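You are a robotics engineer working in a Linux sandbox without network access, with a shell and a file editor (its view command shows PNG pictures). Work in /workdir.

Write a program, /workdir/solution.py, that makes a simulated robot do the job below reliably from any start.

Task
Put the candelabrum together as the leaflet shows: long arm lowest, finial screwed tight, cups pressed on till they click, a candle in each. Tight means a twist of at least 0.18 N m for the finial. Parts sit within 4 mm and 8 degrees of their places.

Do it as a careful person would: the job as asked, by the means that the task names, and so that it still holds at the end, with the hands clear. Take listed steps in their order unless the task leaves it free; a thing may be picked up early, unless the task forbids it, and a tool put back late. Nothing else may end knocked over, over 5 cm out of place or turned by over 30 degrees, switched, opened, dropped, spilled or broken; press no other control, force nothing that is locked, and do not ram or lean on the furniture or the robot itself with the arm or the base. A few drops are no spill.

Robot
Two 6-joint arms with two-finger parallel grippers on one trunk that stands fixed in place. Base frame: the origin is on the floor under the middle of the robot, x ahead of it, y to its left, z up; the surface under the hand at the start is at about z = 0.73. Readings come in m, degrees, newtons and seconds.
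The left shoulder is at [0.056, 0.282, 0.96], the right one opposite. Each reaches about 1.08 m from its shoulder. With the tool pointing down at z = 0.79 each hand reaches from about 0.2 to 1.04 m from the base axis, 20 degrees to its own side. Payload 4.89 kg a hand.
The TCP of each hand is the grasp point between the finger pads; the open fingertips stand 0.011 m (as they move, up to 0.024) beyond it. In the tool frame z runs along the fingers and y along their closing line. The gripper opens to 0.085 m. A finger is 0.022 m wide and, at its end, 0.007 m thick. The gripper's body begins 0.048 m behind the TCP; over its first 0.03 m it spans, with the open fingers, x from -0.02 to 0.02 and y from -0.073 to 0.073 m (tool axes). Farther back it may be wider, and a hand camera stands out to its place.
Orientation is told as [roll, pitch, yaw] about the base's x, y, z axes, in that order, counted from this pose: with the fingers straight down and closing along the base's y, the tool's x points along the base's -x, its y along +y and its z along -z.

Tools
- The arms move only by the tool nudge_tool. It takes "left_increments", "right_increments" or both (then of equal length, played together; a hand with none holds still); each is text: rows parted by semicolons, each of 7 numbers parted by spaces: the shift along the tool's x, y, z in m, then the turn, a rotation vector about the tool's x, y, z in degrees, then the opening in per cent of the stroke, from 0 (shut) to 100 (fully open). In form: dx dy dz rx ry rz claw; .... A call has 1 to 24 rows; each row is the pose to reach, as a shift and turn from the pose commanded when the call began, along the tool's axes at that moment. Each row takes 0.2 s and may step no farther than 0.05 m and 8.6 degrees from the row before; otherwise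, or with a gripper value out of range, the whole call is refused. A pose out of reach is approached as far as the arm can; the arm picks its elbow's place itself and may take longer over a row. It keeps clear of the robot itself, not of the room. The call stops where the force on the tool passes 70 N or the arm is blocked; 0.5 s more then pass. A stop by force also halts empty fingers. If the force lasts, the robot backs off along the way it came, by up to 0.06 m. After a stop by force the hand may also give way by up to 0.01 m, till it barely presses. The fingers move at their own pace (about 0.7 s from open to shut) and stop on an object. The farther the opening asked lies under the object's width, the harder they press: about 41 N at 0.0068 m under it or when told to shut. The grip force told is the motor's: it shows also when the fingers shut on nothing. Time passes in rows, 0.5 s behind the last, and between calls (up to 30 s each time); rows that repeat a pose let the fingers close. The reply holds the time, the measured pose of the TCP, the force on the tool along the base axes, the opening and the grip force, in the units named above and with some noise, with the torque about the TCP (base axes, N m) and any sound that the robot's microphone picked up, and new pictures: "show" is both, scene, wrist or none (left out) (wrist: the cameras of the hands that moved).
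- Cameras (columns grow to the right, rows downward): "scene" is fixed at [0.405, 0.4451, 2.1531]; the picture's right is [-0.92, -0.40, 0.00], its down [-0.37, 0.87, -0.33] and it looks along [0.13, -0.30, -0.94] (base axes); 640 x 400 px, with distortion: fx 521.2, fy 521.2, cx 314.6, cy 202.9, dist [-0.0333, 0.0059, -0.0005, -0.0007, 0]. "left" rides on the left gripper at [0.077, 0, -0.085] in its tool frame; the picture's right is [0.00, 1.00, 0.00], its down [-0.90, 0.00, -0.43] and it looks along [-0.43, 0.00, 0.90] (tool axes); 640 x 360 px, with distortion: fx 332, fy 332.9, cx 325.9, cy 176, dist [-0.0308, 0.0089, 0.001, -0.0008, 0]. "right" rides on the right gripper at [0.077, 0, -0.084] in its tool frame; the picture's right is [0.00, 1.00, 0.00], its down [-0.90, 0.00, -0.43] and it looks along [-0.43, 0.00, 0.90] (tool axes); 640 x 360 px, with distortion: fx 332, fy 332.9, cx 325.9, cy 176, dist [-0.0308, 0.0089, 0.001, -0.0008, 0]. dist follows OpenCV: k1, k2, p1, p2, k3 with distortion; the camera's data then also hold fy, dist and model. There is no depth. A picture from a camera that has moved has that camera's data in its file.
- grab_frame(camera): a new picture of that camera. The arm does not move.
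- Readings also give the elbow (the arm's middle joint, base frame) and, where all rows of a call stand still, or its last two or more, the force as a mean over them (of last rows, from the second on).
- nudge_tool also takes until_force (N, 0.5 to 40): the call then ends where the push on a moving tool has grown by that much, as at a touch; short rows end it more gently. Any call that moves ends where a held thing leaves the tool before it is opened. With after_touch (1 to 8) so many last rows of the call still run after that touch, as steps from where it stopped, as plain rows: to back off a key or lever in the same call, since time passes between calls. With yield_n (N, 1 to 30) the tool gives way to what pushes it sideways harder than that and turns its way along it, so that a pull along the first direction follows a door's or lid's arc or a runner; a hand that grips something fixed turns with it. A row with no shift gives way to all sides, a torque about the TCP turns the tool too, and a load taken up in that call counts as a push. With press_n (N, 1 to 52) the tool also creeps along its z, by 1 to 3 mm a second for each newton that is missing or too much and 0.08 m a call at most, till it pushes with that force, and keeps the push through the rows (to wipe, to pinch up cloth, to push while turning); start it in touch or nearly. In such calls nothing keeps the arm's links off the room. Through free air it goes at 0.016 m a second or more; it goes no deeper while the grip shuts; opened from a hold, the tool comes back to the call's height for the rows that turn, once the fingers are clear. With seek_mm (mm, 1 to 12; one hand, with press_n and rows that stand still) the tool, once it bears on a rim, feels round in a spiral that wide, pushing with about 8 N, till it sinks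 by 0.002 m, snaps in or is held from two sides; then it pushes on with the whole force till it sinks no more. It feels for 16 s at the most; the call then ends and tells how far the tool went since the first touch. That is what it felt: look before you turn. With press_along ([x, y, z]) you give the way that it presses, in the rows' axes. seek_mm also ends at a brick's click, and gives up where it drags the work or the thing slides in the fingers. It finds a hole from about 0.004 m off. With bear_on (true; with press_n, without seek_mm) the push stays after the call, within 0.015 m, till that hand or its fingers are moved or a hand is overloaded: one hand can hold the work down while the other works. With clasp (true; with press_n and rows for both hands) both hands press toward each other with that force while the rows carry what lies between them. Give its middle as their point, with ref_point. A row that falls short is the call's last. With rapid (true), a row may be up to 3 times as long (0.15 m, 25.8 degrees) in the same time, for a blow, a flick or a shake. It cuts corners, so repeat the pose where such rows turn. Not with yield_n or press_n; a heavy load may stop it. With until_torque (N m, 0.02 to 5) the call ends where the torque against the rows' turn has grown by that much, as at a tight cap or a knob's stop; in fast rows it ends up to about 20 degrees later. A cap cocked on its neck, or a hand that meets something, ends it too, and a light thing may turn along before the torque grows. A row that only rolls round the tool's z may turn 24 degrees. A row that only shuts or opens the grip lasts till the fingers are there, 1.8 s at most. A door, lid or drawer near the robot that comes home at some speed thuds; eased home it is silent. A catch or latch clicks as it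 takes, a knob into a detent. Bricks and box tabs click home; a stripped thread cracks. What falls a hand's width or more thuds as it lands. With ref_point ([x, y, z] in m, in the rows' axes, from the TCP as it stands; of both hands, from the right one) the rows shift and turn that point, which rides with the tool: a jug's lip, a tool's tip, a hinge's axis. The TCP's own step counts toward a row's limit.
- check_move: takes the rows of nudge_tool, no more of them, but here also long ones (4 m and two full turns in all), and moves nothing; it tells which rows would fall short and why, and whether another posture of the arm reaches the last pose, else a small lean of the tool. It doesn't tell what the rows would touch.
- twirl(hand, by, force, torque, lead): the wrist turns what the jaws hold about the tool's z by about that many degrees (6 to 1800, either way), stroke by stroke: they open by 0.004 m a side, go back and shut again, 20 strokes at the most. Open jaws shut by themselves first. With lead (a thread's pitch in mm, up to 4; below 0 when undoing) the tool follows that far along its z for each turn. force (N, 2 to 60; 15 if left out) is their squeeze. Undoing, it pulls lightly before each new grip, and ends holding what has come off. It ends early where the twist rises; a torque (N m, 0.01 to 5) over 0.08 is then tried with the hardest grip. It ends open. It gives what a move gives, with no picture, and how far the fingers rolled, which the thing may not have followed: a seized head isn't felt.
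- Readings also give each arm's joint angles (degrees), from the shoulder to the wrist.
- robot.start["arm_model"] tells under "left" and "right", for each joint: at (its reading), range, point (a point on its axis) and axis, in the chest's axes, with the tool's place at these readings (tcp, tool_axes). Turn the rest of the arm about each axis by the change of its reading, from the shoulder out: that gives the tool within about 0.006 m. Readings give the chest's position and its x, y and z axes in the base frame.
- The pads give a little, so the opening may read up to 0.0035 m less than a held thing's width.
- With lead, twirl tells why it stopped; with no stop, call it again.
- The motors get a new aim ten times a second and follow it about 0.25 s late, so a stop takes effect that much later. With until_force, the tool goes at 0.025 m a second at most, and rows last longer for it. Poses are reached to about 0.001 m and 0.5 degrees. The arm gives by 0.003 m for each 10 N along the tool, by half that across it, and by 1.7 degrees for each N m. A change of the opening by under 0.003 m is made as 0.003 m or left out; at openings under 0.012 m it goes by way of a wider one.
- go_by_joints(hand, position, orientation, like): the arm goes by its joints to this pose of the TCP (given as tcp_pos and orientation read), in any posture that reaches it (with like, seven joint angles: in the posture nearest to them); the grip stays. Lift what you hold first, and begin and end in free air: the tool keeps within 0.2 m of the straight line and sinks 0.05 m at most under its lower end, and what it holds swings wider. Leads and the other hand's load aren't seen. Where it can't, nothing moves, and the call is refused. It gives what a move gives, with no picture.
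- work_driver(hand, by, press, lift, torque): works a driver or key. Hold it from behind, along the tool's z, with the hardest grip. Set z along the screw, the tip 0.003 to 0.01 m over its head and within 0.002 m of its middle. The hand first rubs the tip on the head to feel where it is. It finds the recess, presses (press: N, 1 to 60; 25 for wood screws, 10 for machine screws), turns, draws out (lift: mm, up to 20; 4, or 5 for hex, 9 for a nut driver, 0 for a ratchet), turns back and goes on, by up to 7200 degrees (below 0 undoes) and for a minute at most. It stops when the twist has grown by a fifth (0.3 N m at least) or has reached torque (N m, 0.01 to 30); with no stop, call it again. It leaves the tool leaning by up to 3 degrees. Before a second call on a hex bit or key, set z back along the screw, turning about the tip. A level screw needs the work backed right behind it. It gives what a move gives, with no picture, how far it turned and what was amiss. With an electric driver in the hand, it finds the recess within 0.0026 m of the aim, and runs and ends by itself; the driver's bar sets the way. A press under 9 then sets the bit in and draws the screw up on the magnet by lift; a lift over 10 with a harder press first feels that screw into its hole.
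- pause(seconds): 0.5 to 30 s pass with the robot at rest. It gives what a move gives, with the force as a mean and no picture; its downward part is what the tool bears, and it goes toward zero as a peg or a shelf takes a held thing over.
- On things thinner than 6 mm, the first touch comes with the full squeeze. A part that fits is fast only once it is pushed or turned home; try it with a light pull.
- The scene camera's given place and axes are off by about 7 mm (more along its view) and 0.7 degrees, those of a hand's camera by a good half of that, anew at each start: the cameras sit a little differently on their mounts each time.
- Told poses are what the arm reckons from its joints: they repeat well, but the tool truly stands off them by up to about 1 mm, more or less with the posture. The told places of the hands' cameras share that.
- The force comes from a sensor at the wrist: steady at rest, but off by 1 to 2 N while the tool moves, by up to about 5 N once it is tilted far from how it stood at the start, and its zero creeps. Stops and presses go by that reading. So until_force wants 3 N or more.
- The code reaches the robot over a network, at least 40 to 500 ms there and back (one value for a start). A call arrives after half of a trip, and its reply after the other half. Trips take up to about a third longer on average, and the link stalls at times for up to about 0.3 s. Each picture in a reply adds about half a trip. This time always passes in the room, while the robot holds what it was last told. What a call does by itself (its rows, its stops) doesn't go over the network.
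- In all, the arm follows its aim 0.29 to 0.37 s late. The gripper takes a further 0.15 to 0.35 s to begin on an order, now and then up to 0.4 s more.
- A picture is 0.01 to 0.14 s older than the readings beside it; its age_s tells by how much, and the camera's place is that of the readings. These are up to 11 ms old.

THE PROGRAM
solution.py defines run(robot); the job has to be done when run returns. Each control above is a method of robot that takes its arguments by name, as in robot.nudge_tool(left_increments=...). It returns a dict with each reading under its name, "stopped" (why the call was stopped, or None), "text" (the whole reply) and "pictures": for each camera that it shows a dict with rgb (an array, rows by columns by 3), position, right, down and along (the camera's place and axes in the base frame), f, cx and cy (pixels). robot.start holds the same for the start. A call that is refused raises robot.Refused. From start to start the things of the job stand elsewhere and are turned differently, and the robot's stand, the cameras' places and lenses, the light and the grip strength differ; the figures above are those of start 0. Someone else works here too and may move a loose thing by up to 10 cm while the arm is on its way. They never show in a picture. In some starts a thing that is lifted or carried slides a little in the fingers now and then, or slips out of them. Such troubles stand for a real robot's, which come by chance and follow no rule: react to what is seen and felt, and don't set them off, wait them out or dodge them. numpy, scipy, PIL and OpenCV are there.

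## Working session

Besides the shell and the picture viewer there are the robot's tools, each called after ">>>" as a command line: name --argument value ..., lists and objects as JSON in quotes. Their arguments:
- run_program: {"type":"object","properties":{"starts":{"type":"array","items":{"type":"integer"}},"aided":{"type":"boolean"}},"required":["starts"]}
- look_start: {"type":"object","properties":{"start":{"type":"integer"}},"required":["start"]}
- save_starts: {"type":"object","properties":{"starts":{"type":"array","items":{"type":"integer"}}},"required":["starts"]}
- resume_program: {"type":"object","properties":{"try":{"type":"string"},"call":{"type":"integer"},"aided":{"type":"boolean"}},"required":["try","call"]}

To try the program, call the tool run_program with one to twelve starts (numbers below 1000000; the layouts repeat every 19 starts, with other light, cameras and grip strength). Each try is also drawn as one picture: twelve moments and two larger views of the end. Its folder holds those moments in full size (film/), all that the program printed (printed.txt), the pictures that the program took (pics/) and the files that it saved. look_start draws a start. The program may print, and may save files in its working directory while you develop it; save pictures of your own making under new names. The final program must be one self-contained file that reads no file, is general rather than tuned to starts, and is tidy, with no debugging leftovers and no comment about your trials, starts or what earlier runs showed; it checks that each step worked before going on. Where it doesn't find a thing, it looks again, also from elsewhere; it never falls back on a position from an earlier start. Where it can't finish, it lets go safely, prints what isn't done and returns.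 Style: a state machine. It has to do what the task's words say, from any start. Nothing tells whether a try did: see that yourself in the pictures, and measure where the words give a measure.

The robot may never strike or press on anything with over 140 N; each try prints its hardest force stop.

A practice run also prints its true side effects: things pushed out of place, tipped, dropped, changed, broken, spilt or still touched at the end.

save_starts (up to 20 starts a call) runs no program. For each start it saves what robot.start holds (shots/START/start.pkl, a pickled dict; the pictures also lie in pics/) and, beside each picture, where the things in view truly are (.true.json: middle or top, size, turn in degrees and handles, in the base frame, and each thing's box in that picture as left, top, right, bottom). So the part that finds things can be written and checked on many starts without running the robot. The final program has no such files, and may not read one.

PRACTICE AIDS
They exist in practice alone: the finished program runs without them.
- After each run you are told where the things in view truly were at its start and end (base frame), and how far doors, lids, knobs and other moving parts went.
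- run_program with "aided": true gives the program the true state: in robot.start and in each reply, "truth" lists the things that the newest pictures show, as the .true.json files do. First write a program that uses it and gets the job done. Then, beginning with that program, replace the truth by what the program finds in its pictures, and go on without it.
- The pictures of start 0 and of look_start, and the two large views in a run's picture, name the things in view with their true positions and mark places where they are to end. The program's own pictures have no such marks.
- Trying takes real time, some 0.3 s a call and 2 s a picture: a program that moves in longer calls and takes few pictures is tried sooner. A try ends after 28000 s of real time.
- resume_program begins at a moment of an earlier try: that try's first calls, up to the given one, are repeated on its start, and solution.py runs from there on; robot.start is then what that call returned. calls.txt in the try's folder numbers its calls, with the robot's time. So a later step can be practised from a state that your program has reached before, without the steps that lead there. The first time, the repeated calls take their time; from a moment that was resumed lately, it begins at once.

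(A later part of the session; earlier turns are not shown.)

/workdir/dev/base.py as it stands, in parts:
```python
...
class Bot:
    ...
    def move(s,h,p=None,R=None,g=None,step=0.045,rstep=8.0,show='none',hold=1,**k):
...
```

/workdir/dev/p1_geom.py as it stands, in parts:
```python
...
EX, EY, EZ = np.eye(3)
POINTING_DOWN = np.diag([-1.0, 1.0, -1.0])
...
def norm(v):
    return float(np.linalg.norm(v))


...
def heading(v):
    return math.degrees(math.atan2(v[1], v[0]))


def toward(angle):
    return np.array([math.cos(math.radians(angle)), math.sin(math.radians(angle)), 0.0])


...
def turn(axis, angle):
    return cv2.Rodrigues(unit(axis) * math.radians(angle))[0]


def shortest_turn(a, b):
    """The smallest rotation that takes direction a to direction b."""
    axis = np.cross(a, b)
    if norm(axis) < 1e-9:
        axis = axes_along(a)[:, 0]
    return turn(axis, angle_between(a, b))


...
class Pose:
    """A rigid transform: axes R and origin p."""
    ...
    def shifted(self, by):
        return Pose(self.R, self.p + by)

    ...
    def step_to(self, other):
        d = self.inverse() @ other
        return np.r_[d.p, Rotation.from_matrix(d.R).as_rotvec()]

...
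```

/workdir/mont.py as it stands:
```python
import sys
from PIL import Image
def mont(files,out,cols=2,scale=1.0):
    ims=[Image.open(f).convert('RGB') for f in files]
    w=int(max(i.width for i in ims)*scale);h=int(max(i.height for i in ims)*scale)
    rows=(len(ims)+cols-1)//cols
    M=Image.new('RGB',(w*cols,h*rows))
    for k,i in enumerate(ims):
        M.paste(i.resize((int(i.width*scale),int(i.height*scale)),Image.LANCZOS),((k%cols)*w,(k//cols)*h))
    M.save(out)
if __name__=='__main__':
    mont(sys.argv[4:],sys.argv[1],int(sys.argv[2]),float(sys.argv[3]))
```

View /workdir/v/a.png

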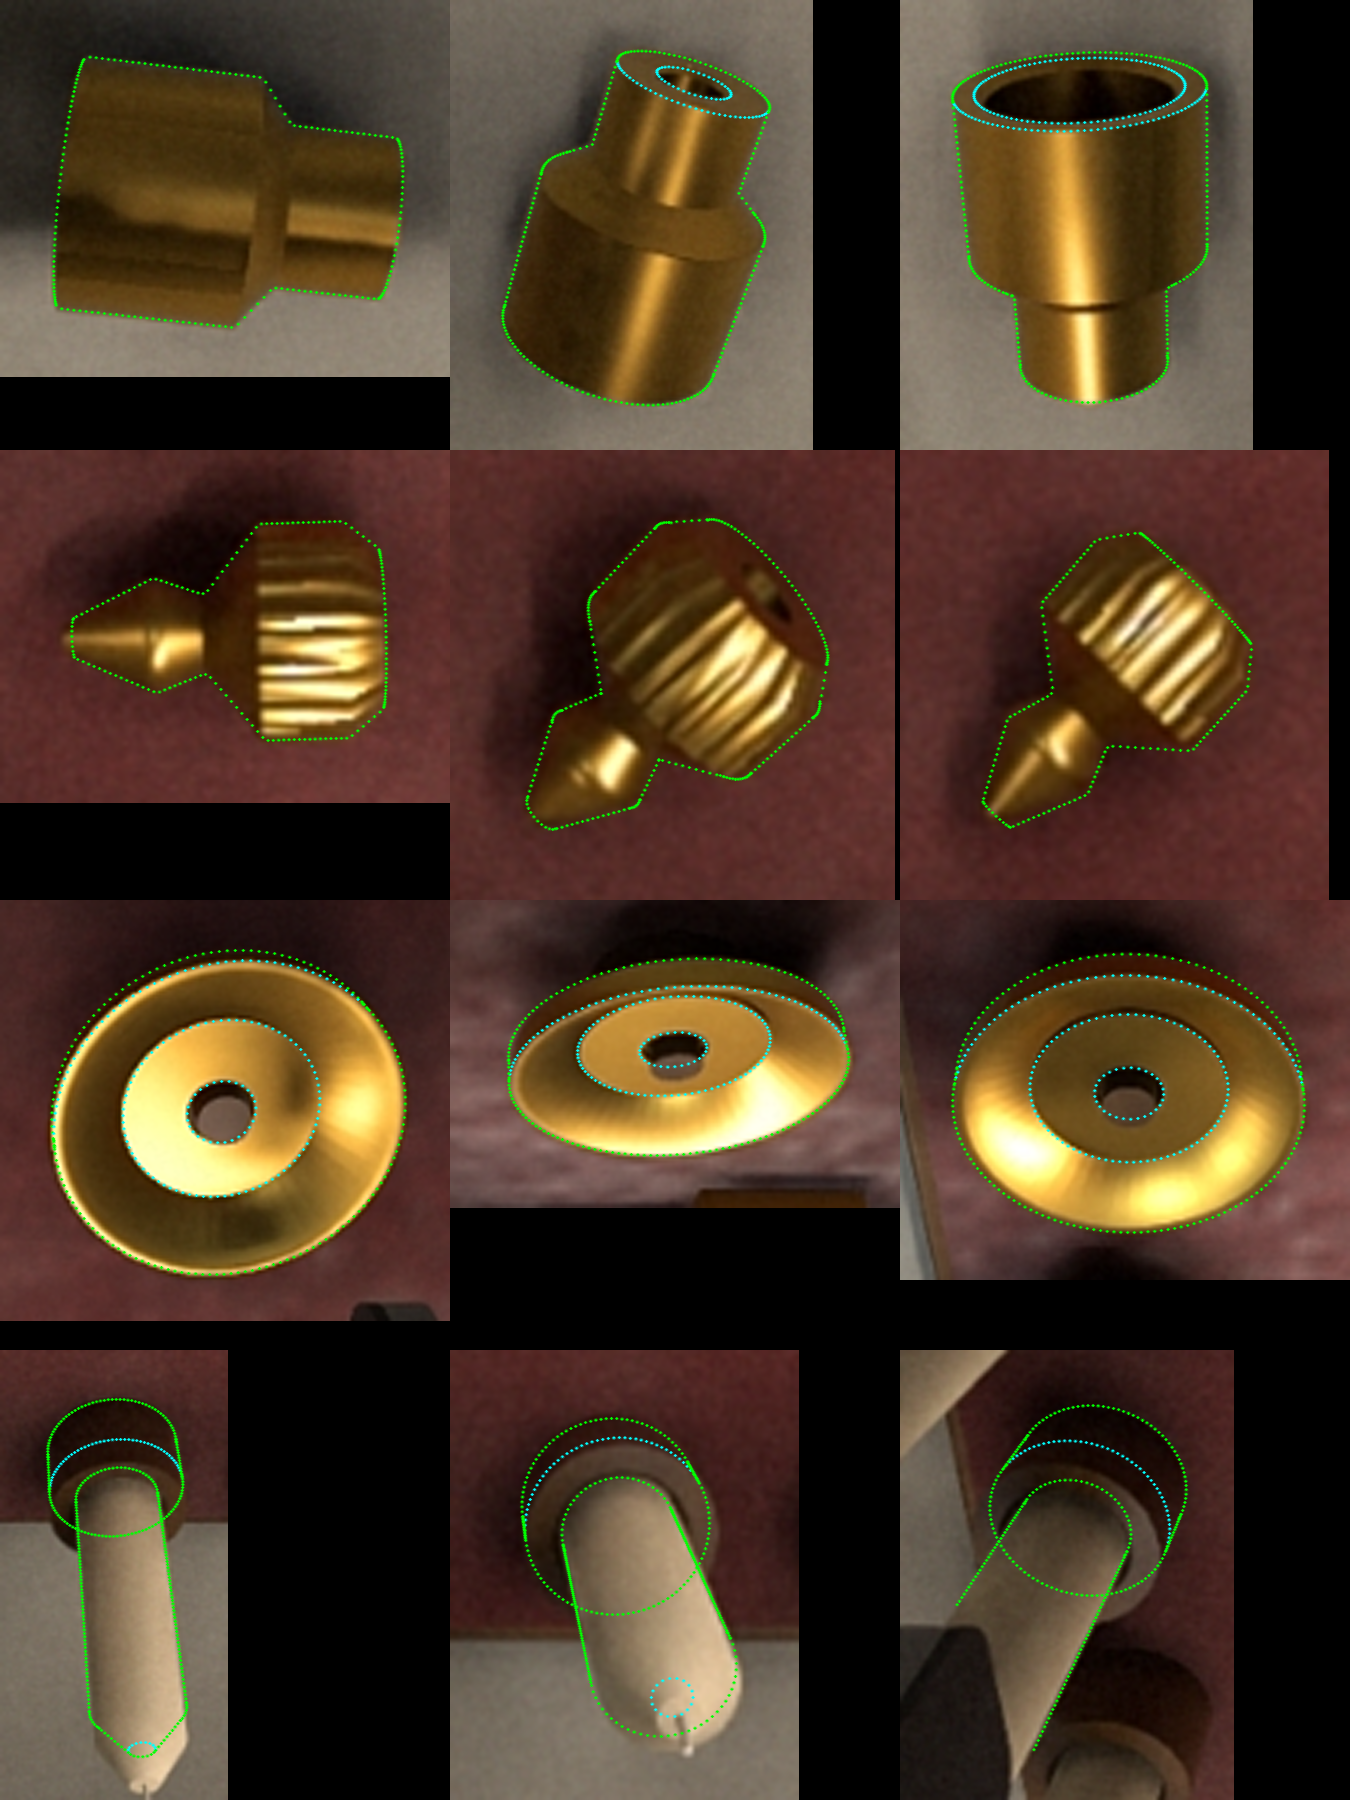

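View /workdir/v/b.png

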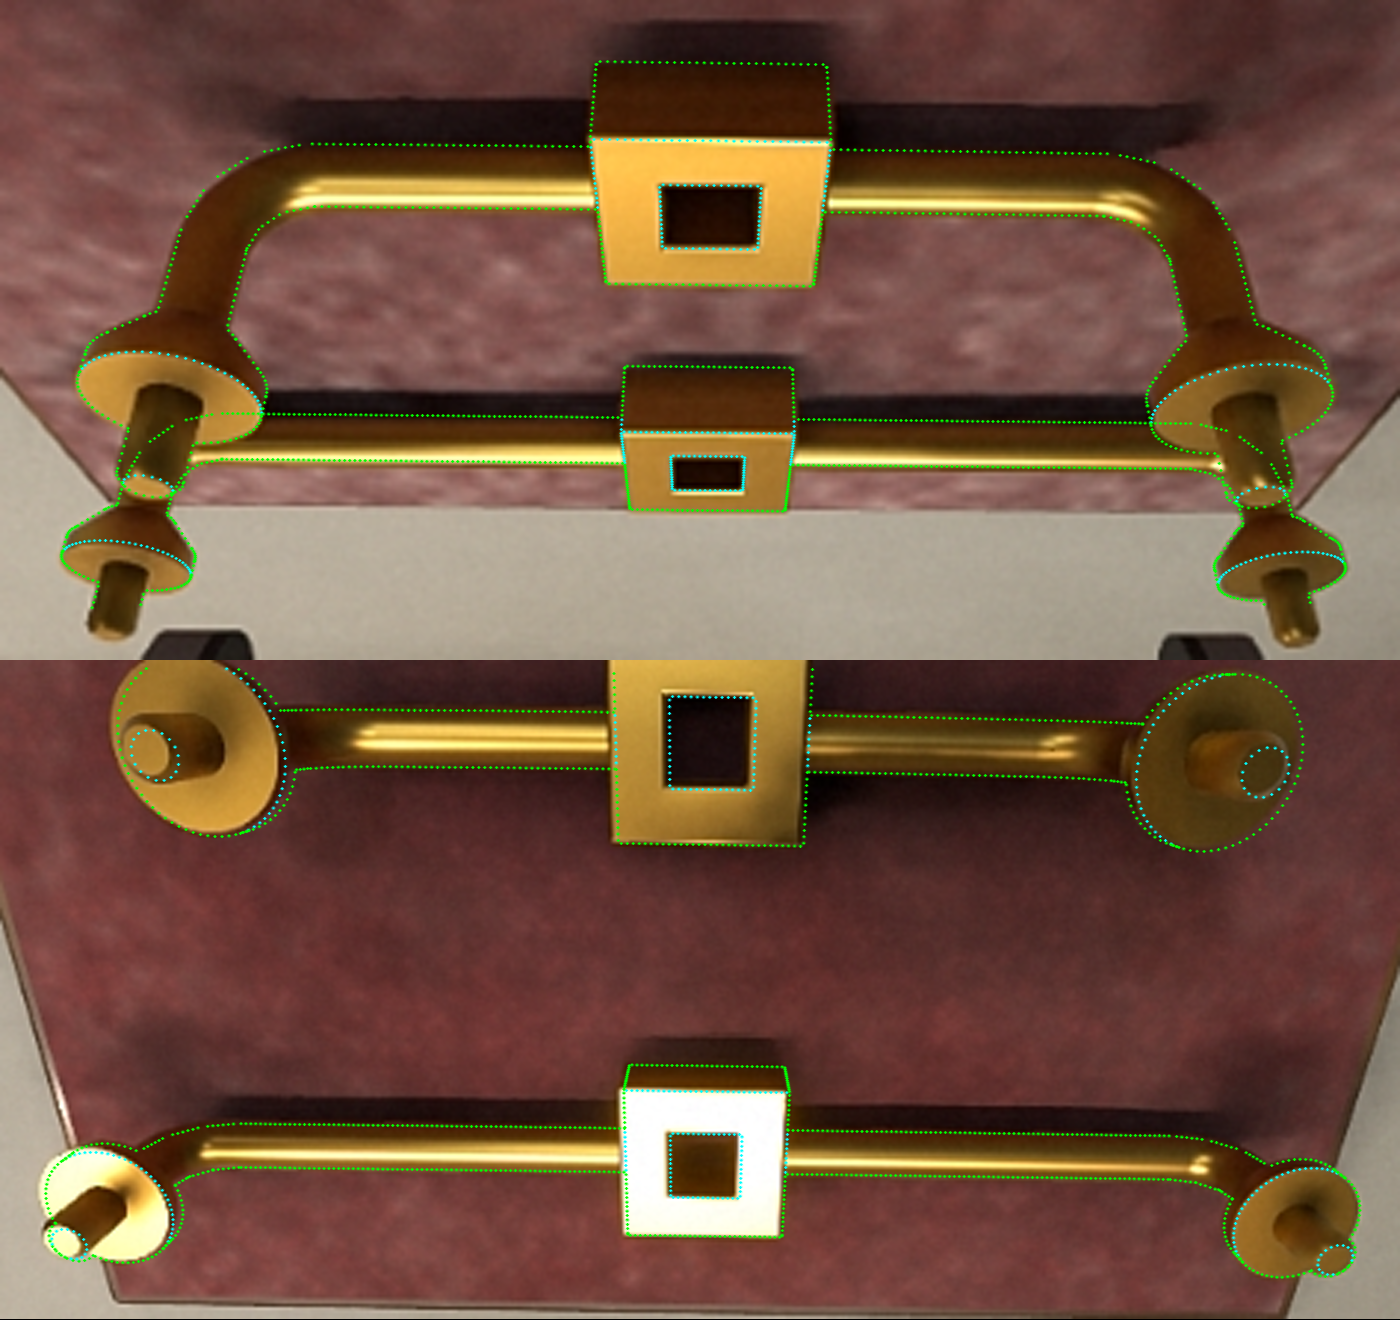

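```bash
cd /workdir; cat > dev/e3.py <<'E'
def run(robot):
    b=Bot(robot); h='right'
    np.set_printoptions(precision=2,suppress=True,linewidth=200)
    b.move(h,[0.65,-0.1,0.9])
    o=robot.grab_frame(camera=h); print(list(o.keys()), o['text'][:300])
    c0=o['pictures'][h]['position']
    T=[]
    for i in range(10):
        o=robot.pause(seconds=0.5); T.append(np.r_[np.array(o[h+'_tcp_pos'])*1000,o[h+'_orientation'],o[h+'_force'],o[h+'_wrist_torque'],o[h+'_grip_width']*1000])
    T=np.array(T); print(T.mean(0),T.std(0)); print(o['text'][-600:])
    for i in range(3):
        p=robot.grab_frame(camera=h)['pictures'][h]; print((p['position']-c0)*1000,p['right']*1000,p['along']*1000)
    for d in ([.0005,0,0],[.0005,0,0],[-.0005,0,0],[-.0005,0,0],[0,.0003,0],[0,-.0003,0],[0,0,.001],[0,0,-.001],[.04,0,0],[-.04,0,0],[0,.04,0],[0,-.04,0],[0,0,-.04],[0,0,.04]):
        o=robot.nudge_tool(right_increments='%f %f %f 0 0 0 100'%tuple(d),show='wrist'); p=o['pictures'][h]
        q=robot.pause(seconds=1); p2=robot.grab_frame(camera=h)['pictures'][h]
        print(np.array(d)*1000,np.array(o[h+'_tcp_pos'])*1000-T.mean(0)[:3],(p['position']-c0)*1000,o[h+'_orientation'],'later',(p2['position']-c0)*1000,q[h+'_orientation'],o['clock'])
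E
cat dev/base.py dev/e3.py > solution.py
```

```text
(no output)
```

>>> run_program --starts '[3]' --aided true

```text
start 3: the program ran to its end; ended at 56 s after 57 calls; force stops 0; side effects: none; picture: runs/005_start3/film.png
truly, at the start (base frame, m): candelabrum foot middle [0.65, -0.061, 0.785], turned -105.0 degrees; long arm middle [0.64, 0.194, 0.761], turned -91.0 degrees; short arm middle [0.565, 0.195, 0.766], turned -91.0 degrees; drip pan middle [0.482, 0.295, 0.751], turned -91.0 degrees; dinner candle middle [0.485, -0.42, 0.788], turned -90.0 degrees; drip pan middle [0.481, 0.229, 0.751], turned -91.0 degrees; dinner candle middle [0.542, -0.42, 0.788], turned -90.0 degrees; drip pan middle [0.48, 0.163, 0.751], turned -91.0 degrees; dinner candle middle [0.599, -0.42, 0.788], turned -90.0 degrees; drip pan middle [0.479, 0.097, 0.751], turned -91.0 degrees; dinner candle middle [0.656, -0.42, 0.788], turned -90.0 degrees; finial middle [0.577, -0.35, 0.751], turned -43.0 degrees; candle cup middle [0.465, -0.295, 0.752], turned 178.0 degrees; candle cup middle [0.501, -0.244, 0.752], turned 9.0 degrees; candle cup middle [0.745, -0.228, 0.744], turned -7.0 degrees; candle cup middle [0.792, -0.321, 0.744], turned -119.0 degrees
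truly, at the end (base frame, m): candelabrum foot middle [0.65, -0.061, 0.785], turned -105.0 degrees; long arm middle [0.64, 0.194, 0.761], turned -91.0 degrees; short arm middle [0.565, 0.195, 0.766], turned -91.0 degrees; drip pan middle [0.482, 0.295, 0.751], turned -91.0 degrees; dinner candle middle [0.485, -0.42, 0.788], turned -90.0 degrees; drip pan middle [0.481, 0.229, 0.751], turned -91.0 degrees; dinner candle middle [0.542, -0.42, 0.788], turned -90.0 degrees; drip pan middle [0.48, 0.163, 0.751], turned -91.0 degrees; drip pan middle [0.479, 0.097, 0.751], turned -91.0 degrees; finial middle [0.577, -0.35, 0.751], turned -43.0 degrees; candle cup middle [0.465, -0.295, 0.752], turned 178.0 degrees; candle cup middle [0.501, -0.244, 0.752], turned 9.0 degrees; candle cup middle [0.745, -0.228, 0.744], turned -7.0 degrees; candle cup middle [0.792, -0.321, 0.744], turned -119.0 degrees; leaflet middle [0.926, -0.032, 0.863], turned -84.0 degrees; red parts board middle [0.57, -0.345, 0.746], turned -90.0 degrees
99.7  900.4   -0.1    0.     0.1   -0.66  -0.5   -0.14   0.05  -0.11   0.    85.2 ] [0.   0.   0.   0.   0.   0.   0.12 0.17 0.23 0.02 0.02 0.01 0.  ]
0.01, -0.05, -0.01]
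left_grip_width: 0.0852
left_grip_force: 0.1
left_joint angles: [19.6, 11.6, 0.0, 90.3, 101.9, 89.9, 19.5]
left_elbow: [0.1377, 0.385, 1.3761]
right_tcp_pos: [0.6496, -0.0997, 0.9004]
right_orientation: [-0.1, 0.0, 0.1]
right_force: [-0.7, -0.5, 0.2]
right_mean force: [-0.66, -0.5, -0.14]
right_wrist_torque: [0.05, -0.11, 0.0]
right_grip_width: 0.0852
right_grip_force: 0.1
right_joint angles: [17.0, 30.0, 0.0, 88.3, 118.3, 90.1, 16.9]
right_elbow: [0.261, -0.3509, 1.328]
chest position: [0.0001, 0.0002, 0.9599]
chest axes: [[1.0, 0.0, 0.0], [0.0, 1.0, 0.0], [0.0, 0.0, 1.0]]
[ 0.  -0.1  0. ] [  -2.6 1000.    -0.9] [ 431.8    0.3 -901.9]
[ 0.  -0.1  0. ] [  -2.6 1000.    -0.9] [ 431.8    0.3 -901.9]
[ 0.  -0.1  0. ] [  -2.6 1000.    -0.9] [ 431.8    0.3 -901.9]
[0.5 0.  0. ] [-0.  0.  0.] [ 0.  -0.1  0. ] [-0.1, 0.0, 0.1] later [ 0.  -0.1  0. ] [-0.1, 0.0, 0.1] 15.7
[0.5 0.  0. ] [-1.  -0.2  0.2] [-0.9 -0.1  0. ] [-0.1, 0.0, 0.1] later [-0.9 -0.1 -0.1] [-0.1, 0.0, 0.1] 18.6
[-0.5  0.   0. ] [-1.  -0.2  0.1] [-0.9 -0.1 -0.1] [-0.1, 0.0, 0.1] later [-0.9 -0.1 -0.1] [-0.1, 0.0, 0.1] 21.6
[-0.5  0.   0. ] [ 0.2 -0.1  0. ] [ 0.  -0.2  0.1] [-0.1, 0.0, 0.1] later [-0.1 -0.2  0.2] [-0.1, 0.0, 0.1] 24.6
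[0.  0.3 0. ] [ 0.2 -0.1  0. ] [-0.1 -0.2  0.2] [-0.1, 0.0, 0.1] later [-0.1 -0.2  0.2] [-0.1, 0.0, 0.1] 27.5
[ 0.  -0.3  0. ] [ 0.2 -0.1  0. ] [-0.1 -0.2  0.2] [-0.1, 0.0, 0.1] later [-0.1 -0.2  0.2] [-0.1, 0.0, 0.1] 30.4
[0. 0. 1.] [ 0.1 -0.1 -1. ] [ 0.  0. -1.] [-0.1, 0.0, 0.1] later [-0.1  0.  -0.9] [-0.1, 0.0, 0.1] 33.4
[ 0.  0. -1.] [ 0.3 -0.1  0. ] [ 0.1 -0.1 -0.2] [-0.1, 0.0, 0.1] later [ 0.1  0.  -0.5] [-0.1, 0.0, 0.1] 36.4
[40.  0.  0.] [-40.   -0.2  -0.5] [-40.   -0.3  -0.7] [0.0, -0.1, 0.1] later [-39.4   0.   -0.5] [-0.1, 0.0, 0.1] 39.3
[-40.   0.   0.] [ 0.2 -0.2 -0.6] [ 0.3 -0.1 -0.5] [-0.1, 0.1, 0.1] later [-0.2 -0.1 -0.5] [-0.1, 0.0, 0.1] 42.3
[ 0. 40.  0.] [-0.2 39.9 -0.8] [-0.5 40.1 -0.8] [-0.2, 0.0, 0.1] later [-0.1 39.8 -0.9] [-0.1, 0.0, 0.1] 45.3
[  0. -40.   0.] [ 0.1 -0.3  0.2] [-0.1 -0.6 -0.1] [0.1, -0.1, 0.1] later [ 0.1  0.1 -0.1] [-0.1, 0.0, 0.1] 48.2
[  0.   0. -40.] [-0.1 -0.1 39.3] [-0.2 -0.1 39.4] [-0.1, -0.1, 0.1] later [ 0.   0.  39.3] [-0.1, 0.0, 0.1] 51.2
[ 0.  0. 40.] [ 0.5  0.  -0.4] [ 0.3  0.2 -0.5] [-0.1, 0.0, 0.1] later [ 0.1  0.1 -0.5] [-0.1, 0.0, 0.1] 54.1
```

```bash
cd /workdir; cat runs/005*/printed.txt
```

```text
['stopped', 'text', 'taken', 'truth', 'pictures'] taken
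[649.6  -99.7  900.4   -0.1    0.     0.1   -0.66  -0.5   -0.14   0.05  -0.11   0.    85.2 ] [0.   0.   0.   0.   0.   0.   0.12 0.17 0.23 0.02 0.02 0.01 0.  ]
0.01, -0.05, -0.01]
left_grip_width: 0.0852
left_grip_force: 0.1
left_joint angles: [19.6, 11.6, 0.0, 90.3, 101.9, 89.9, 19.5]
left_elbow: [0.1377, 0.385, 1.3761]
right_tcp_pos: [0.6496, -0.0997, 0.9004]
right_orientation: [-0.1, 0.0, 0.1]
right_force: [-0.7, -0.5, 0.2]
right_mean force: [-0.66, -0.5, -0.14]
right_wrist_torque: [0.05, -0.11, 0.0]
right_grip_width: 0.0852
right_grip_force: 0.1
right_joint angles: [17.0, 30.0, 0.0, 88.3, 118.3, 90.1, 16.9]
right_elbow: [0.261, -0.3509, 1.328]
chest position: [0.0001, 0.0002, 0.9599]
chest axes: [[1.0, 0.0, 0.0], [0.0, 1.0, 0.0], [0.0, 0.0, 1.0]]
[ 0.  -0.1  0. ] [  -2.6 1000.    -0.9] [ 431.8    0.3 -901.9]
[ 0.  -0.1  0. ] [  -2.6 1000.    -0.9] [ 431.8    0.3 -901.9]
[ 0.  -0.1  0. ] [  -2.6 1000.    -0.9] [ 431.8    0.3 -901.9]
[0.5 0.  0. ] [-0.  0.  0.] [ 0.  -0.1  0. ] [-0.1, 0.0, 0.1] later [ 0.  -0.1  0. ] [-0.1, 0.0, 0.1] 15.7
[0.5 0.  0. ] [-1.  -0.2  0.2] [-0.9 -0.1  0. ] [-0.1, 0.0, 0.1] later [-0.9 -0.1 -0.1] [-0.1, 0.0, 0.1] 18.6
[-0.5  0.   0. ] [-1.  -0.2  0.1] [-0.9 -0.1 -0.1] [-0.1, 0.0, 0.1] later [-0.9 -0.1 -0.1] [-0.1, 0.0, 0.1] 21.6
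[-0.5  0.   0. ] [ 0.2 -0.1  0. ] [ 0.  -0.2  0.1] [-0.1, 0.0, 0.1] later [-0.1 -0.2  0.2] [-0.1, 0.0, 0.1] 24.6
[0.  0.3 0. ] [ 0.2 -0.1  0. ] [-0.1 -0.2  0.2] [-0.1, 0.0, 0.1] later [-0.1 -0.2  0.2] [-0.1, 0.0, 0.1] 27.5
[ 0.  -0.3  0. ] [ 0.2 -0.1  0. ] [-0.1 -0.2  0.2] [-0.1, 0.0, 0.1] later [-0.1 -0.2  0.2] [-0.1, 0.0, 0.1] 30.4
[0. 0. 1.] [ 0.1 -0.1 -1. ] [ 0.  0. -1.] [-0.1, 0.0, 0.1] later [-0.1  0.  -0.9] [-0.1, 0.0, 0.1] 33.4
[ 0.  0. -1.] [ 0.3 -0.1  0. ] [ 0.1 -0.1 -0.2] [-0.1, 0.0, 0.1] later [ 0.1  0.  -0.5] [-0.1, 0.0, 0.1] 36.4
[40.  0.  0.] [-40.   -0.2  -0.5] [-40.   -0.3  -0.7] [0.0, -0.1, 0.1] later [-39.4   0.   -0.5] [-0.1, 0.0, 0.1] 39.3
[-40.   0.   0.] [ 0.2 -0.2 -0.6] [ 0.3 -0.1 -0.5] [-0.1, 0.1, 0.1] later [-0.2 -0.1 -0.5] [-0.1, 0.0, 0.1] 42.3
[ 0. 40.  0.] [-0.2 39.9 -0.8] [-0.5 40.1 -0.8] [-0.2, 0.0, 0.1] later [-0.1 39.8 -0.9] [-0.1, 0.0, 0.1] 45.3
[  0. -40.   0.] [ 0.1 -0.3  0.2] [-0.1 -0.6 -0.1] [0.1, -0.1, 0.1] later [ 0.1  0.1 -0.1] [-0.1, 0.0, 0.1] 48.2
[  0.   0. -40.] [-0.1 -0.1 39.3] [-0.2 -0.1 39.4] [-0.1, -0.1, 0.1] later [ 0.   0.  39.3] [-0.1, 0.0, 0.1] 51.2
[ 0.  0. 40.] [ 0.5  0.  -0.4] [ 0.3  0.2 -0.5] [-0.1, 0.0, 0.1] later [ 0.1  0.1 -0.5] [-0.1, 0.0, 0.1] 54.1
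```

```bash
cd /workdir; cat > dev/x_hand.py <<'E'
import pickle
np.set_printoptions(precision=3,suppress=True,linewidth=200)
def tool_axes(yaw,lean=0.0,lean_heading=0.0):
    """lean: the tool's top leans toward lean_heading"""
    return turn(toward(lean_heading+90),lean)@turn(EZ,yaw)@POINTING_DOWN
def split(R):
    tilt=shortest_turn(-EZ,R[:,2]); yaw=heading(-(tilt.T@R)[:,0])
    return Rotation.from_matrix(tilt).as_rotvec(),yaw
def tip(o): return math.sqrt(0.057**2-(o/2-0.0052)**2)-0.0327
class H:
    state={}
    def __init__(s,robot,side):
        s.r=robot; s.side=side; H.state.update(robot.start); s.opening=min(0.085,s.get('grip_width')); 
        if s.get('grip_force')>5: s.opening=0.0
    def get(s,k): return H.state[s.side+'_'+k]
    @property
    def pose(s): return Pose(Rotation.from_euler('xyz',s.get('orientation'),degrees=True).as_matrix()@POINTING_DOWN,s.get('tcp_pos'))
    def call(s,name,**k):
        o=getattr(s.r,name)(**k); H.state.update(o)
        extra=[l for l in o['text'].split('\n') if not l.startswith(('left_','right_','chest','clock'))]
        if extra and name!='grab_frame': print('   >>',name,o['stopped'],extra)
        return o
    def rows(s,steps,show='none',**k):
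        t=';'.join(' '.join('%.5f'%v for v in np.r_[r[:3],np.degrees(r[3:6]),s.opening/0.085*100]) for r in steps)
        return s.call('nudge_tool',**{s.side+'_increments':t},show=show,**k)
    def go(s,goal,opening=None,step=0.045,rstep=8,hold=0,**k):
        if opening is not None: s.opening=opening
        while True:
            a=s.pose; (t0,y0),(t1,y1)=split(a.R),split(goal.R)
            n=max(1,math.ceil(max(norm(goal.p-a.p)/step,(np.degrees(norm(t1-t0))+abs(y1-y0))/rstep)))
            m=min(n,20)
            P=[Pose(Rotation.from_rotvec(t0+(t1-t0)*i/n).as_matrix()@turn(EZ,y0+(y1-y0)*i/n)@POINTING_DOWN,a.p+(goal.p-a.p)*i/n) for i in range(1,m+1)]
            o=s.rows([a.step_to(p) for p in P+[P[-1]]*hold],**k)
            if m==n or o['stopped']: return o
    def fine(s,goal):
        s.go(goal)
        for i in range(3):
            s.call('pause',seconds=0.7); e=s.pose.step_to(goal)
            if norm(e[:3])<0.0004 and norm(e[3:])<0.004: break
            s.rows([e])
    def by(s,d,step=0.045,hold=0,**k): return s.go(s.pose.shifted(np.array(d,float)),step=step,hold=hold,**k)
    def grip(s,o):
        s.opening=o; s.rows([np.zeros(6)]); print('  grip',o,'->',s.get('grip_width'),s.get('grip_force'))
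    def show(s,tag=''):
        print(tag,'t',H.state['clock'],s.pose.p*1000,s.get('orientation'),'F',s.get('force'),'T',s.get('wrist_torque'),'w',s.get('grip_width'),s.get('grip_force'),'j',s.get('joint angles'))
    def snap(s,tag,cam=None):
        s.call('pause',seconds=0.7); cam=cam or s.side
        o=s.r.grab_frame(camera=cam); p=o['pictures'][cam]
        pickle.dump((p,o.get('truth'),{k:v for k,v in H.state.items() if k not in('pictures','truth')}),open(f'snap_{tag}.pkl','wb'))
        cv2.imwrite(f'snap_{tag}.png',p['rgb'][...,::-1]); return o
def truth(o,name):
    for t in o.get('truth') or []:
        if t['name']==name: print('   truth',name,t['centre'],t['yaw'],t['tilt'])
E
cat > dev/e4.py <<'E'
def run(robot):
    L,R=H(robot,'left'),H(robot,'right')
    F=np.array([0.6502,-0.0602,0.73])
    R.go(Pose(tool_axes(0),[0.6,-0.45,1.05]))
    for name,c,yaw,z in (('long arm',[0.6403,0.1945,0.738],-105,0.070),('short arm',[0.565,0.195,0.738],-15,0.084)):
        c=np.array(c); up=EZ*(tip(0.031)+0.002)
        L.go(Pose(tool_axes(-91),c+up+EZ*0.1),0.048)
        L.fine(Pose(tool_axes(-91),c+up)); L.snap(name[0]+'pre'); L.grip(0.02); L.show('gripped')
        L.by([0,0,0.17]); L.call('pause',seconds=1); L.show('lifted'); print(L.get('mean force')); L.snap(name[0]+'held')
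        L.go(Pose(tool_axes(yaw),F+up+EZ*0.18))
        L.fine(Pose(tool_axes(yaw),F+up+EZ*0.115)); L.show('over'); L.snap(name[0]+'over')
        L.go(Pose(tool_axes(yaw),F+up+EZ*(z-0.004)),step=0.005,until_force=6); L.show('down')
        L.grip(0.048); o=L.snap(name[0]+'done'); truth(o,name); truth(o,'candelabrum foot')
        L.by([0,0,0.12])
    L.go(Pose(tool_axes(-90,35,90),[0.6,0.0,0.97]),0.085); L.snap('both')
    # the right gripper as seen by the left camera
    L.go(Pose(tool_axes(-90,60,90),[0.55,0.0,1.1]))
    R.go(Pose(tool_axes(0),[0.55,-0.22,0.97]),0.036); L.snap('g0')
    R.go(Pose(tool_axes(90),[0.55,-0.22,0.97])); L.snap('g90')
    R.go(Pose(tool_axes(-90),[0.55,-0.22,0.97])); L.snap('g-90')
    L.go(Pose(tool_axes(0),[0.55,0.3,1.1]))
E
cat dev/p1_geom.py dev/x_hand.py dev/e4.py > solution.py
cat > out.sh <<'E'
#!/bin/bash
d=$(ls -d /workdir/runs/* | tail -${1:-1} | head -1); echo $d; cat $d/printed.txt
E
chmod +x out.sh
```

```text
(no output)
```

>>> run_program --starts '[3]' --aided true

```text
start 3: the program ran to its end; ended at 108 s after 76 calls; force stops 0; side effects: none; picture: runs/006_start3/film.png
truly, at the start (base frame, m): candelabrum foot middle [0.65, -0.061, 0.785], turned -105.0 degrees; long arm middle [0.64, 0.194, 0.761], turned -91.0 degrees; short arm middle [0.565, 0.195, 0.766], turned -91.0 degrees; drip pan middle [0.482, 0.295, 0.751], turned -91.0 degrees; dinner candle middle [0.485, -0.42, 0.788], turned -90.0 degrees; drip pan middle [0.481, 0.229, 0.751], turned -91.0 degrees; dinner candle middle [0.542, -0.42, 0.788], turned -90.0 degrees; drip pan middle [0.48, 0.163, 0.751], turned -91.0 degrees; dinner candle middle [0.599, -0.42, 0.788], turned -90.0 degrees; drip pan middle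 [0.479, 0.097, 0.751], turned -91.0 degrees; dinner candle middle [0.656, -0.42, 0.788], turned -90.0 degrees; finial middle [0.577, -0.35, 0.751], turned -43.0 degrees; candle cup middle [0.465, -0.295, 0.752], turned 178.0 degrees; candle cup middle [0.501, -0.244, 0.752], turned 9.0 degrees; candle cup middle [0.745, -0.228, 0.744], turned -7.0 degrees; candle cup middle [0.792, -0.321, 0.744], turned -119.0 degrees
truly, at the end (base frame, m): candelabrum foot middle [0.65, -0.061, 0.785], turned -105.0 degrees; long arm middle [0.65, -0.061, 0.823], turned -105.0 degrees; short arm middle [0.65, -0.06, 0.842], turned -15.0 degrees; drip pan middle [0.482, 0.295, 0.751], turned -91.0 degrees; dinner candle middle [0.485, -0.42, 0.788], turned -90.0 degrees; drip pan middle [0.481, 0.229, 0.751], turned -91.0 degrees; dinner candle middle [0.542, -0.42, 0.788], turned -90.0 degrees; drip pan middle [0.48, 0.163, 0.751], turned -91.0 degrees; dinner candle middle [0.599, -0.42, 0.788], turned -90.0 degrees; drip pan middle [0.479, 0.097, 0.751], turned -91.0 degrees; dinner candle middle [0.656, -0.42, 0.788], turned -90.0 degrees; finial middle [0.577, -0.35, 0.751], turned -43.0 degrees; candle cup middle [0.465, -0.295, 0.752], turned 178.0 degrees; candle cup middle [0.501, -0.244, 0.752], turned 9.0 degrees; candle cup middle [0.745, -0.228, 0.744], turned -7.0 degrees; candle cup middle [0.792, -0.321, 0.744], turned -119.0 degrees
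.2 763.7] [0.0, 0.0, -91.4] F [0.1, 0.0, 0.4] T [0.0, 0.0, -0.02] w 0.032 44.1 j [10.1, 30.1, 0.0, 115.2, 145.2, 90.0, -81.3]
   >> nudge_tool None ["left joints allow a turn about the tool's z of: [90.0, -250.0]"]
lifted t 59.4 [564.6 194.5 933.9] [0.0, 0.0, -91.4] F [-0.1, -0.5, -2.5] T [0.07, -0.01, -0.01] w 0.032 43.8 j [10.0, 13.3, 0.0, 107.0, 120.2, 90.0, -81.3]
[-0.21, -0.21, -2.73]
   >> nudge_tool None ["left joints allow a turn about the tool's z of: [190.0, -160.0]"]
   >> nudge_tool None ["left joints allow a turn about the tool's z of: [190.0, -160.0]"]
   >> nudge_tool None ["left joints allow a turn about the tool's z of: [190.0, -160.0]"]
   >> nudge_tool None ["left joints allow a turn about the tool's z of: [190.0, -160.0]"]
   >> nudge_tool None ["left joints allow a turn about the tool's z of: [190.0, -160.0]"]
over t 72.1 [651.  -60.1 870.3] [-0.1, 0.2, -15.1] F [0.0, 0.1, -2.6] T [-0.01, -0.01, -0.01] w 0.032 44.2 j [28.9, 43.2, 0.0, 70.5, 113.5, 89.8, 13.8]
   >> nudge_tool stopped in row 8 (left hand): the force on the tool changed by as much as was asked; the commanded pose now lies on the row's line, as far along as the tool got ["left joints allow a turn about the tool's z of: [190.0, -160.0]", "stopped in row 8 (left hand): the force on the tool changed by as much as was asked; the commanded pose now lies on the row's line, as far along as the tool got"]
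down t 76.2 [650.8 -60.4 839.6] [-0.1, 0.0, -15.0] F [0.5, -0.2, -1.3] T [-0.01, -0.05, 0.0] w 0.032 43.7 j [29.0, 45.0, 0.0, 72.2, 117.2, 89.9, 13.9]
   >> nudge_tool None ["left joints allow a turn about the tool's z of: [190.0, -160.0]"]
  grip 0.048 -> 0.0485 0.1
   truth short arm [0.65, -0.06, 0.842] -15.0 0
   truth candelabrum foot [0.65, -0.061, 0.785] -105.0 0
   >> nudge_tool None ["left joints allow a turn about the tool's z of: [190.0, -160.0]"]
   >> nudge_tool None ["left joints allow a turn about the tool's z of: [100.0, -240.0]"]
   >> nudge_tool None ["left joints allow a turn about the tool's z of: [100.0, -240.0]"]
   >> nudge_tool None ["right joints allow a turn about the tool's z of: [160.0, -180.0]"]
   >> nudge_tool None ["right joints allow a turn about the tool's z of: [250.0, -90.0]"]
   >> nudge_tool None ["right joints allow a turn about the tool's z of: [100.0, -250.0]"]
   >> nudge_tool None ["right joints allow a turn about the tool's z of: [70.0, -270.0]"]
   >> nudge_tool None ["left joints allow a turn about the tool's z of: [170.0, -170.0]"]
```

```bash
cd /workdir; ./out.sh; R=$(ls -d runs/*|tail -1); python3 mont.py v/a.png 3 1 $R/snap_{lheld,lover,ldone,sheld,sover,both,g0,g90,g-90}.png; tail -1 $R/calls.txt
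```

```text
/workdir/runs/006_start3
   >> nudge_tool None ["right joints allow a turn about the tool's z of: [190.0, -150.0]"]
   >> nudge_tool None ["left joints allow a turn about the tool's z of: [90.0, -250.0]"]
   >> nudge_tool None ["left joints allow a turn about the tool's z of: [90.0, -250.0]"]
   >> nudge_tool None ["left joints allow a turn about the tool's z of: [90.0, -250.0]"]
   >> nudge_tool None ["left joints allow a turn about the tool's z of: [90.0, -250.0]"]
   >> nudge_tool None ["left joints allow a turn about the tool's z of: [90.0, -250.0]"]
   >> nudge_tool None ["left joints allow a turn about the tool's z of: [90.0, -250.0]"]
  grip 0.02 -> 0.032 43.7
gripped t 16.1 [640.6 194.7 763.5] [-0.1, -0.1, -91.0] F [0.2, 0.3, -0.1] T [-0.02, 0.04, 0.0] w 0.032 43.7 j [8.7, 36.4, 0.0, 102.8, 139.0, 89.9, -82.3]
   >> nudge_tool None ["left joints allow a turn about the tool's z of: [90.0, -250.0]"]
lifted t 19.3 [639.1 194.9 933. ] [0.2, -0.1, -91.0] F [0.0, -0.1, -2.9] T [0.01, 0.0, -0.02] w 0.032 43.6 j [8.8, 21.7, 0.0, 95.6, 117.6, 89.9, -82.3]
[0.02, -0.14, -2.9]
   >> nudge_tool None ["left joints allow a turn about the tool's z of: [100.0, -250.0]"]
   >> nudge_tool None ["left joints allow a turn about the tool's z of: [100.0, -250.0]"]
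   >> nudge_tool None ["left joints allow a turn about the tool's z of: [90.0, -250.0]"]
   >> nudge_tool None ["left joints allow a turn about the tool's z of: [100.0, -250.0]"]
   >> nudge_tool None ["left joints allow a turn about the tool's z of: [100.0, -250.0]"]
over t 33.1 [650.  -61.4 869.4] [0.0, -0.2, -104.9] F [-0.4, -0.2, -2.8] T [0.04, -0.07, 0.0] w 0.032 43.1 j [29.0, 43.2, 0.0, 70.6, 113.8, 89.8, -75.9]
   >> nudge_tool stopped in row 10 (left hand): the force on the tool changed by as much as was asked; the commanded pose now lies on the row's line, as far along as the tool got ["left joints allow a turn about the tool's z of: [100.0, -250.0]", "stopped in row 10 (left hand): the force on the tool changed by as much as was asked; the commanded pose now lies on the row's line, as far along as the tool got"]
down t 37.7 [650.3 -60.2 825.5] [0.4, 0.0, -104.9] F [0.1, -0.1, -2.0] T [0.0, 0.01, -0.01] w 0.032 44.3 j [29.0, 45.7, 0.0, 73.2, 119.3, 90.1, -75.9]
   >> nudge_tool None ["left joints allow a turn about the tool's z of: [100.0, -250.0]"]
  grip 0.048 -> 0.0485 0.1
   truth long arm [0.65, -0.061, 0.823] -105.0 0
   truth candelabrum foot [0.65, -0.061, 0.785] -105.0 0
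   >> nudge_tool None ["left joints allow a turn about the tool's z of: [100.0, -250.0]"]
   >> nudge_tool None ["left joints allow a turn about the tool's z of: [90.0, -250.0]"]
   >> nudge_tool None ["left joints allow a turn about the tool's z of: [90.0, -250.0]"]
   >> nudge_tool None ["left joints allow a turn about the tool's z of: [90.0, -250.0]"]
   >> nudge_tool None ["left joints allow a turn about the tool's z of: [90.0, -250.0]"]
   >> nudge_tool None ["left joints allow a turn about the tool's z of: [90.0, -250.0]"]
   >> nudge_tool None ["left joints allow a turn about the tool's z of: [90.0, -250.0]"]
  grip 0.02 -> 0.032 44.1
gripped t 56.1 [564.6 194.2 763.7] [0.0, 0.0, -91.4] F [0.1, 0.0, 0.4] T [0.0, 0.0, -0.02] w 0.032 44.1 j [10.1, 30.1, 0.0, 115.2, 145.2, 90.0, -81.3]
   >> nudge_tool None ["left joints allow a turn about the tool's z of: [90.0, -250.0]"]
lifted t 59.4 [564.6 194.5 933.9] [0.0, 0.0, -91.4] F [-0.1, -0.5, -2.5] T [0.07, -0.01, -0.01] w 0.032 43.8 j [10.0, 13.3, 0.0, 107.0, 120.2, 90.0, -81.3]
[-0.21, -0.21, -2.73]
   >> nudge_tool None ["left joints allow a turn about the tool's z of: [190.0, -160.0]"]
   >> nudge_tool None ["left joints allow a turn about the tool's z of: [190.0, -160.0]"]
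   >> nudge_tool None ["left joints allow a turn about the tool's z of: [190.0, -160.0]"]
   >> nudge_tool None ["left joints allow a turn about the tool's z of: [190.0, -160.0]"]
   >> nudge_tool None ["left joints allow a turn about the tool's z of: [190.0, -160.0]"]
over t 72.1 [651.  -60.1 870.3] [-0.1, 0.2, -15.1] F [0.0, 0.1, -2.6] T [-0.01, -0.01, -0.01] w 0.032 44.2 j [28.9, 43.2, 0.0, 70.5, 113.5, 89.8, 13.8]
   >> nudge_tool stopped in row 8 (left hand): the force on the tool changed by as much as was asked; the commanded pose now lies on the row's line, as far along as the tool got ["left joints allow a turn about the tool's z of: [190.0, -160.0]", "stopped in row 8 (left hand): the force on the tool changed by as much as was asked; the commanded pose now lies on the row's line, as far along as the tool got"]
down t 76.2 [650.8 -60.4 839.6] [-0.1, 0.0, -15.0] F [0.5, -0.2, -1.3] T [-0.01, -0.05, 0.0] w 0.032 43.7 j [29.0, 45.0, 0.0, 72.2, 117.2, 89.9, 13.9]
   >> nudge_tool None ["left joints allow a turn about the tool's z of: [190.0, -160.0]"]
  grip 0.048 -> 0.0485 0.1
   truth short arm [0.65, -0.06, 0.842] -15.0 0
   truth candelabrum foot [0.65, -0.061, 0.785] -105.0 0
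   >> nudge_tool None ["left joints allow a turn about the tool's z of: [190.0, -160.0]"]
   >> nudge_tool None ["left joints allow a turn about the tool's z of: [100.0, -240.0]"]
   >> nudge_tool None ["left joints allow a turn about the tool's z of: [100.0, -240.0]"]
   >> nudge_tool None ["right joints allow a turn about the tool's z of: [160.0, -180.0]"]
   >> nudge_tool None ["right joints allow a turn about the tool's z of: [250.0, -90.0]"]
   >> nudge_tool None ["right joints allow a turn about the tool's z of: [100.0, -250.0]"]
   >> nudge_tool None ["right joints allow a turn about the tool's z of: [70.0, -270.0]"]
   >> nudge_tool None ["left joints allow a turn about the tool's z of: [170.0, -170.0]"]
76 108.3 s nudge_tool
```

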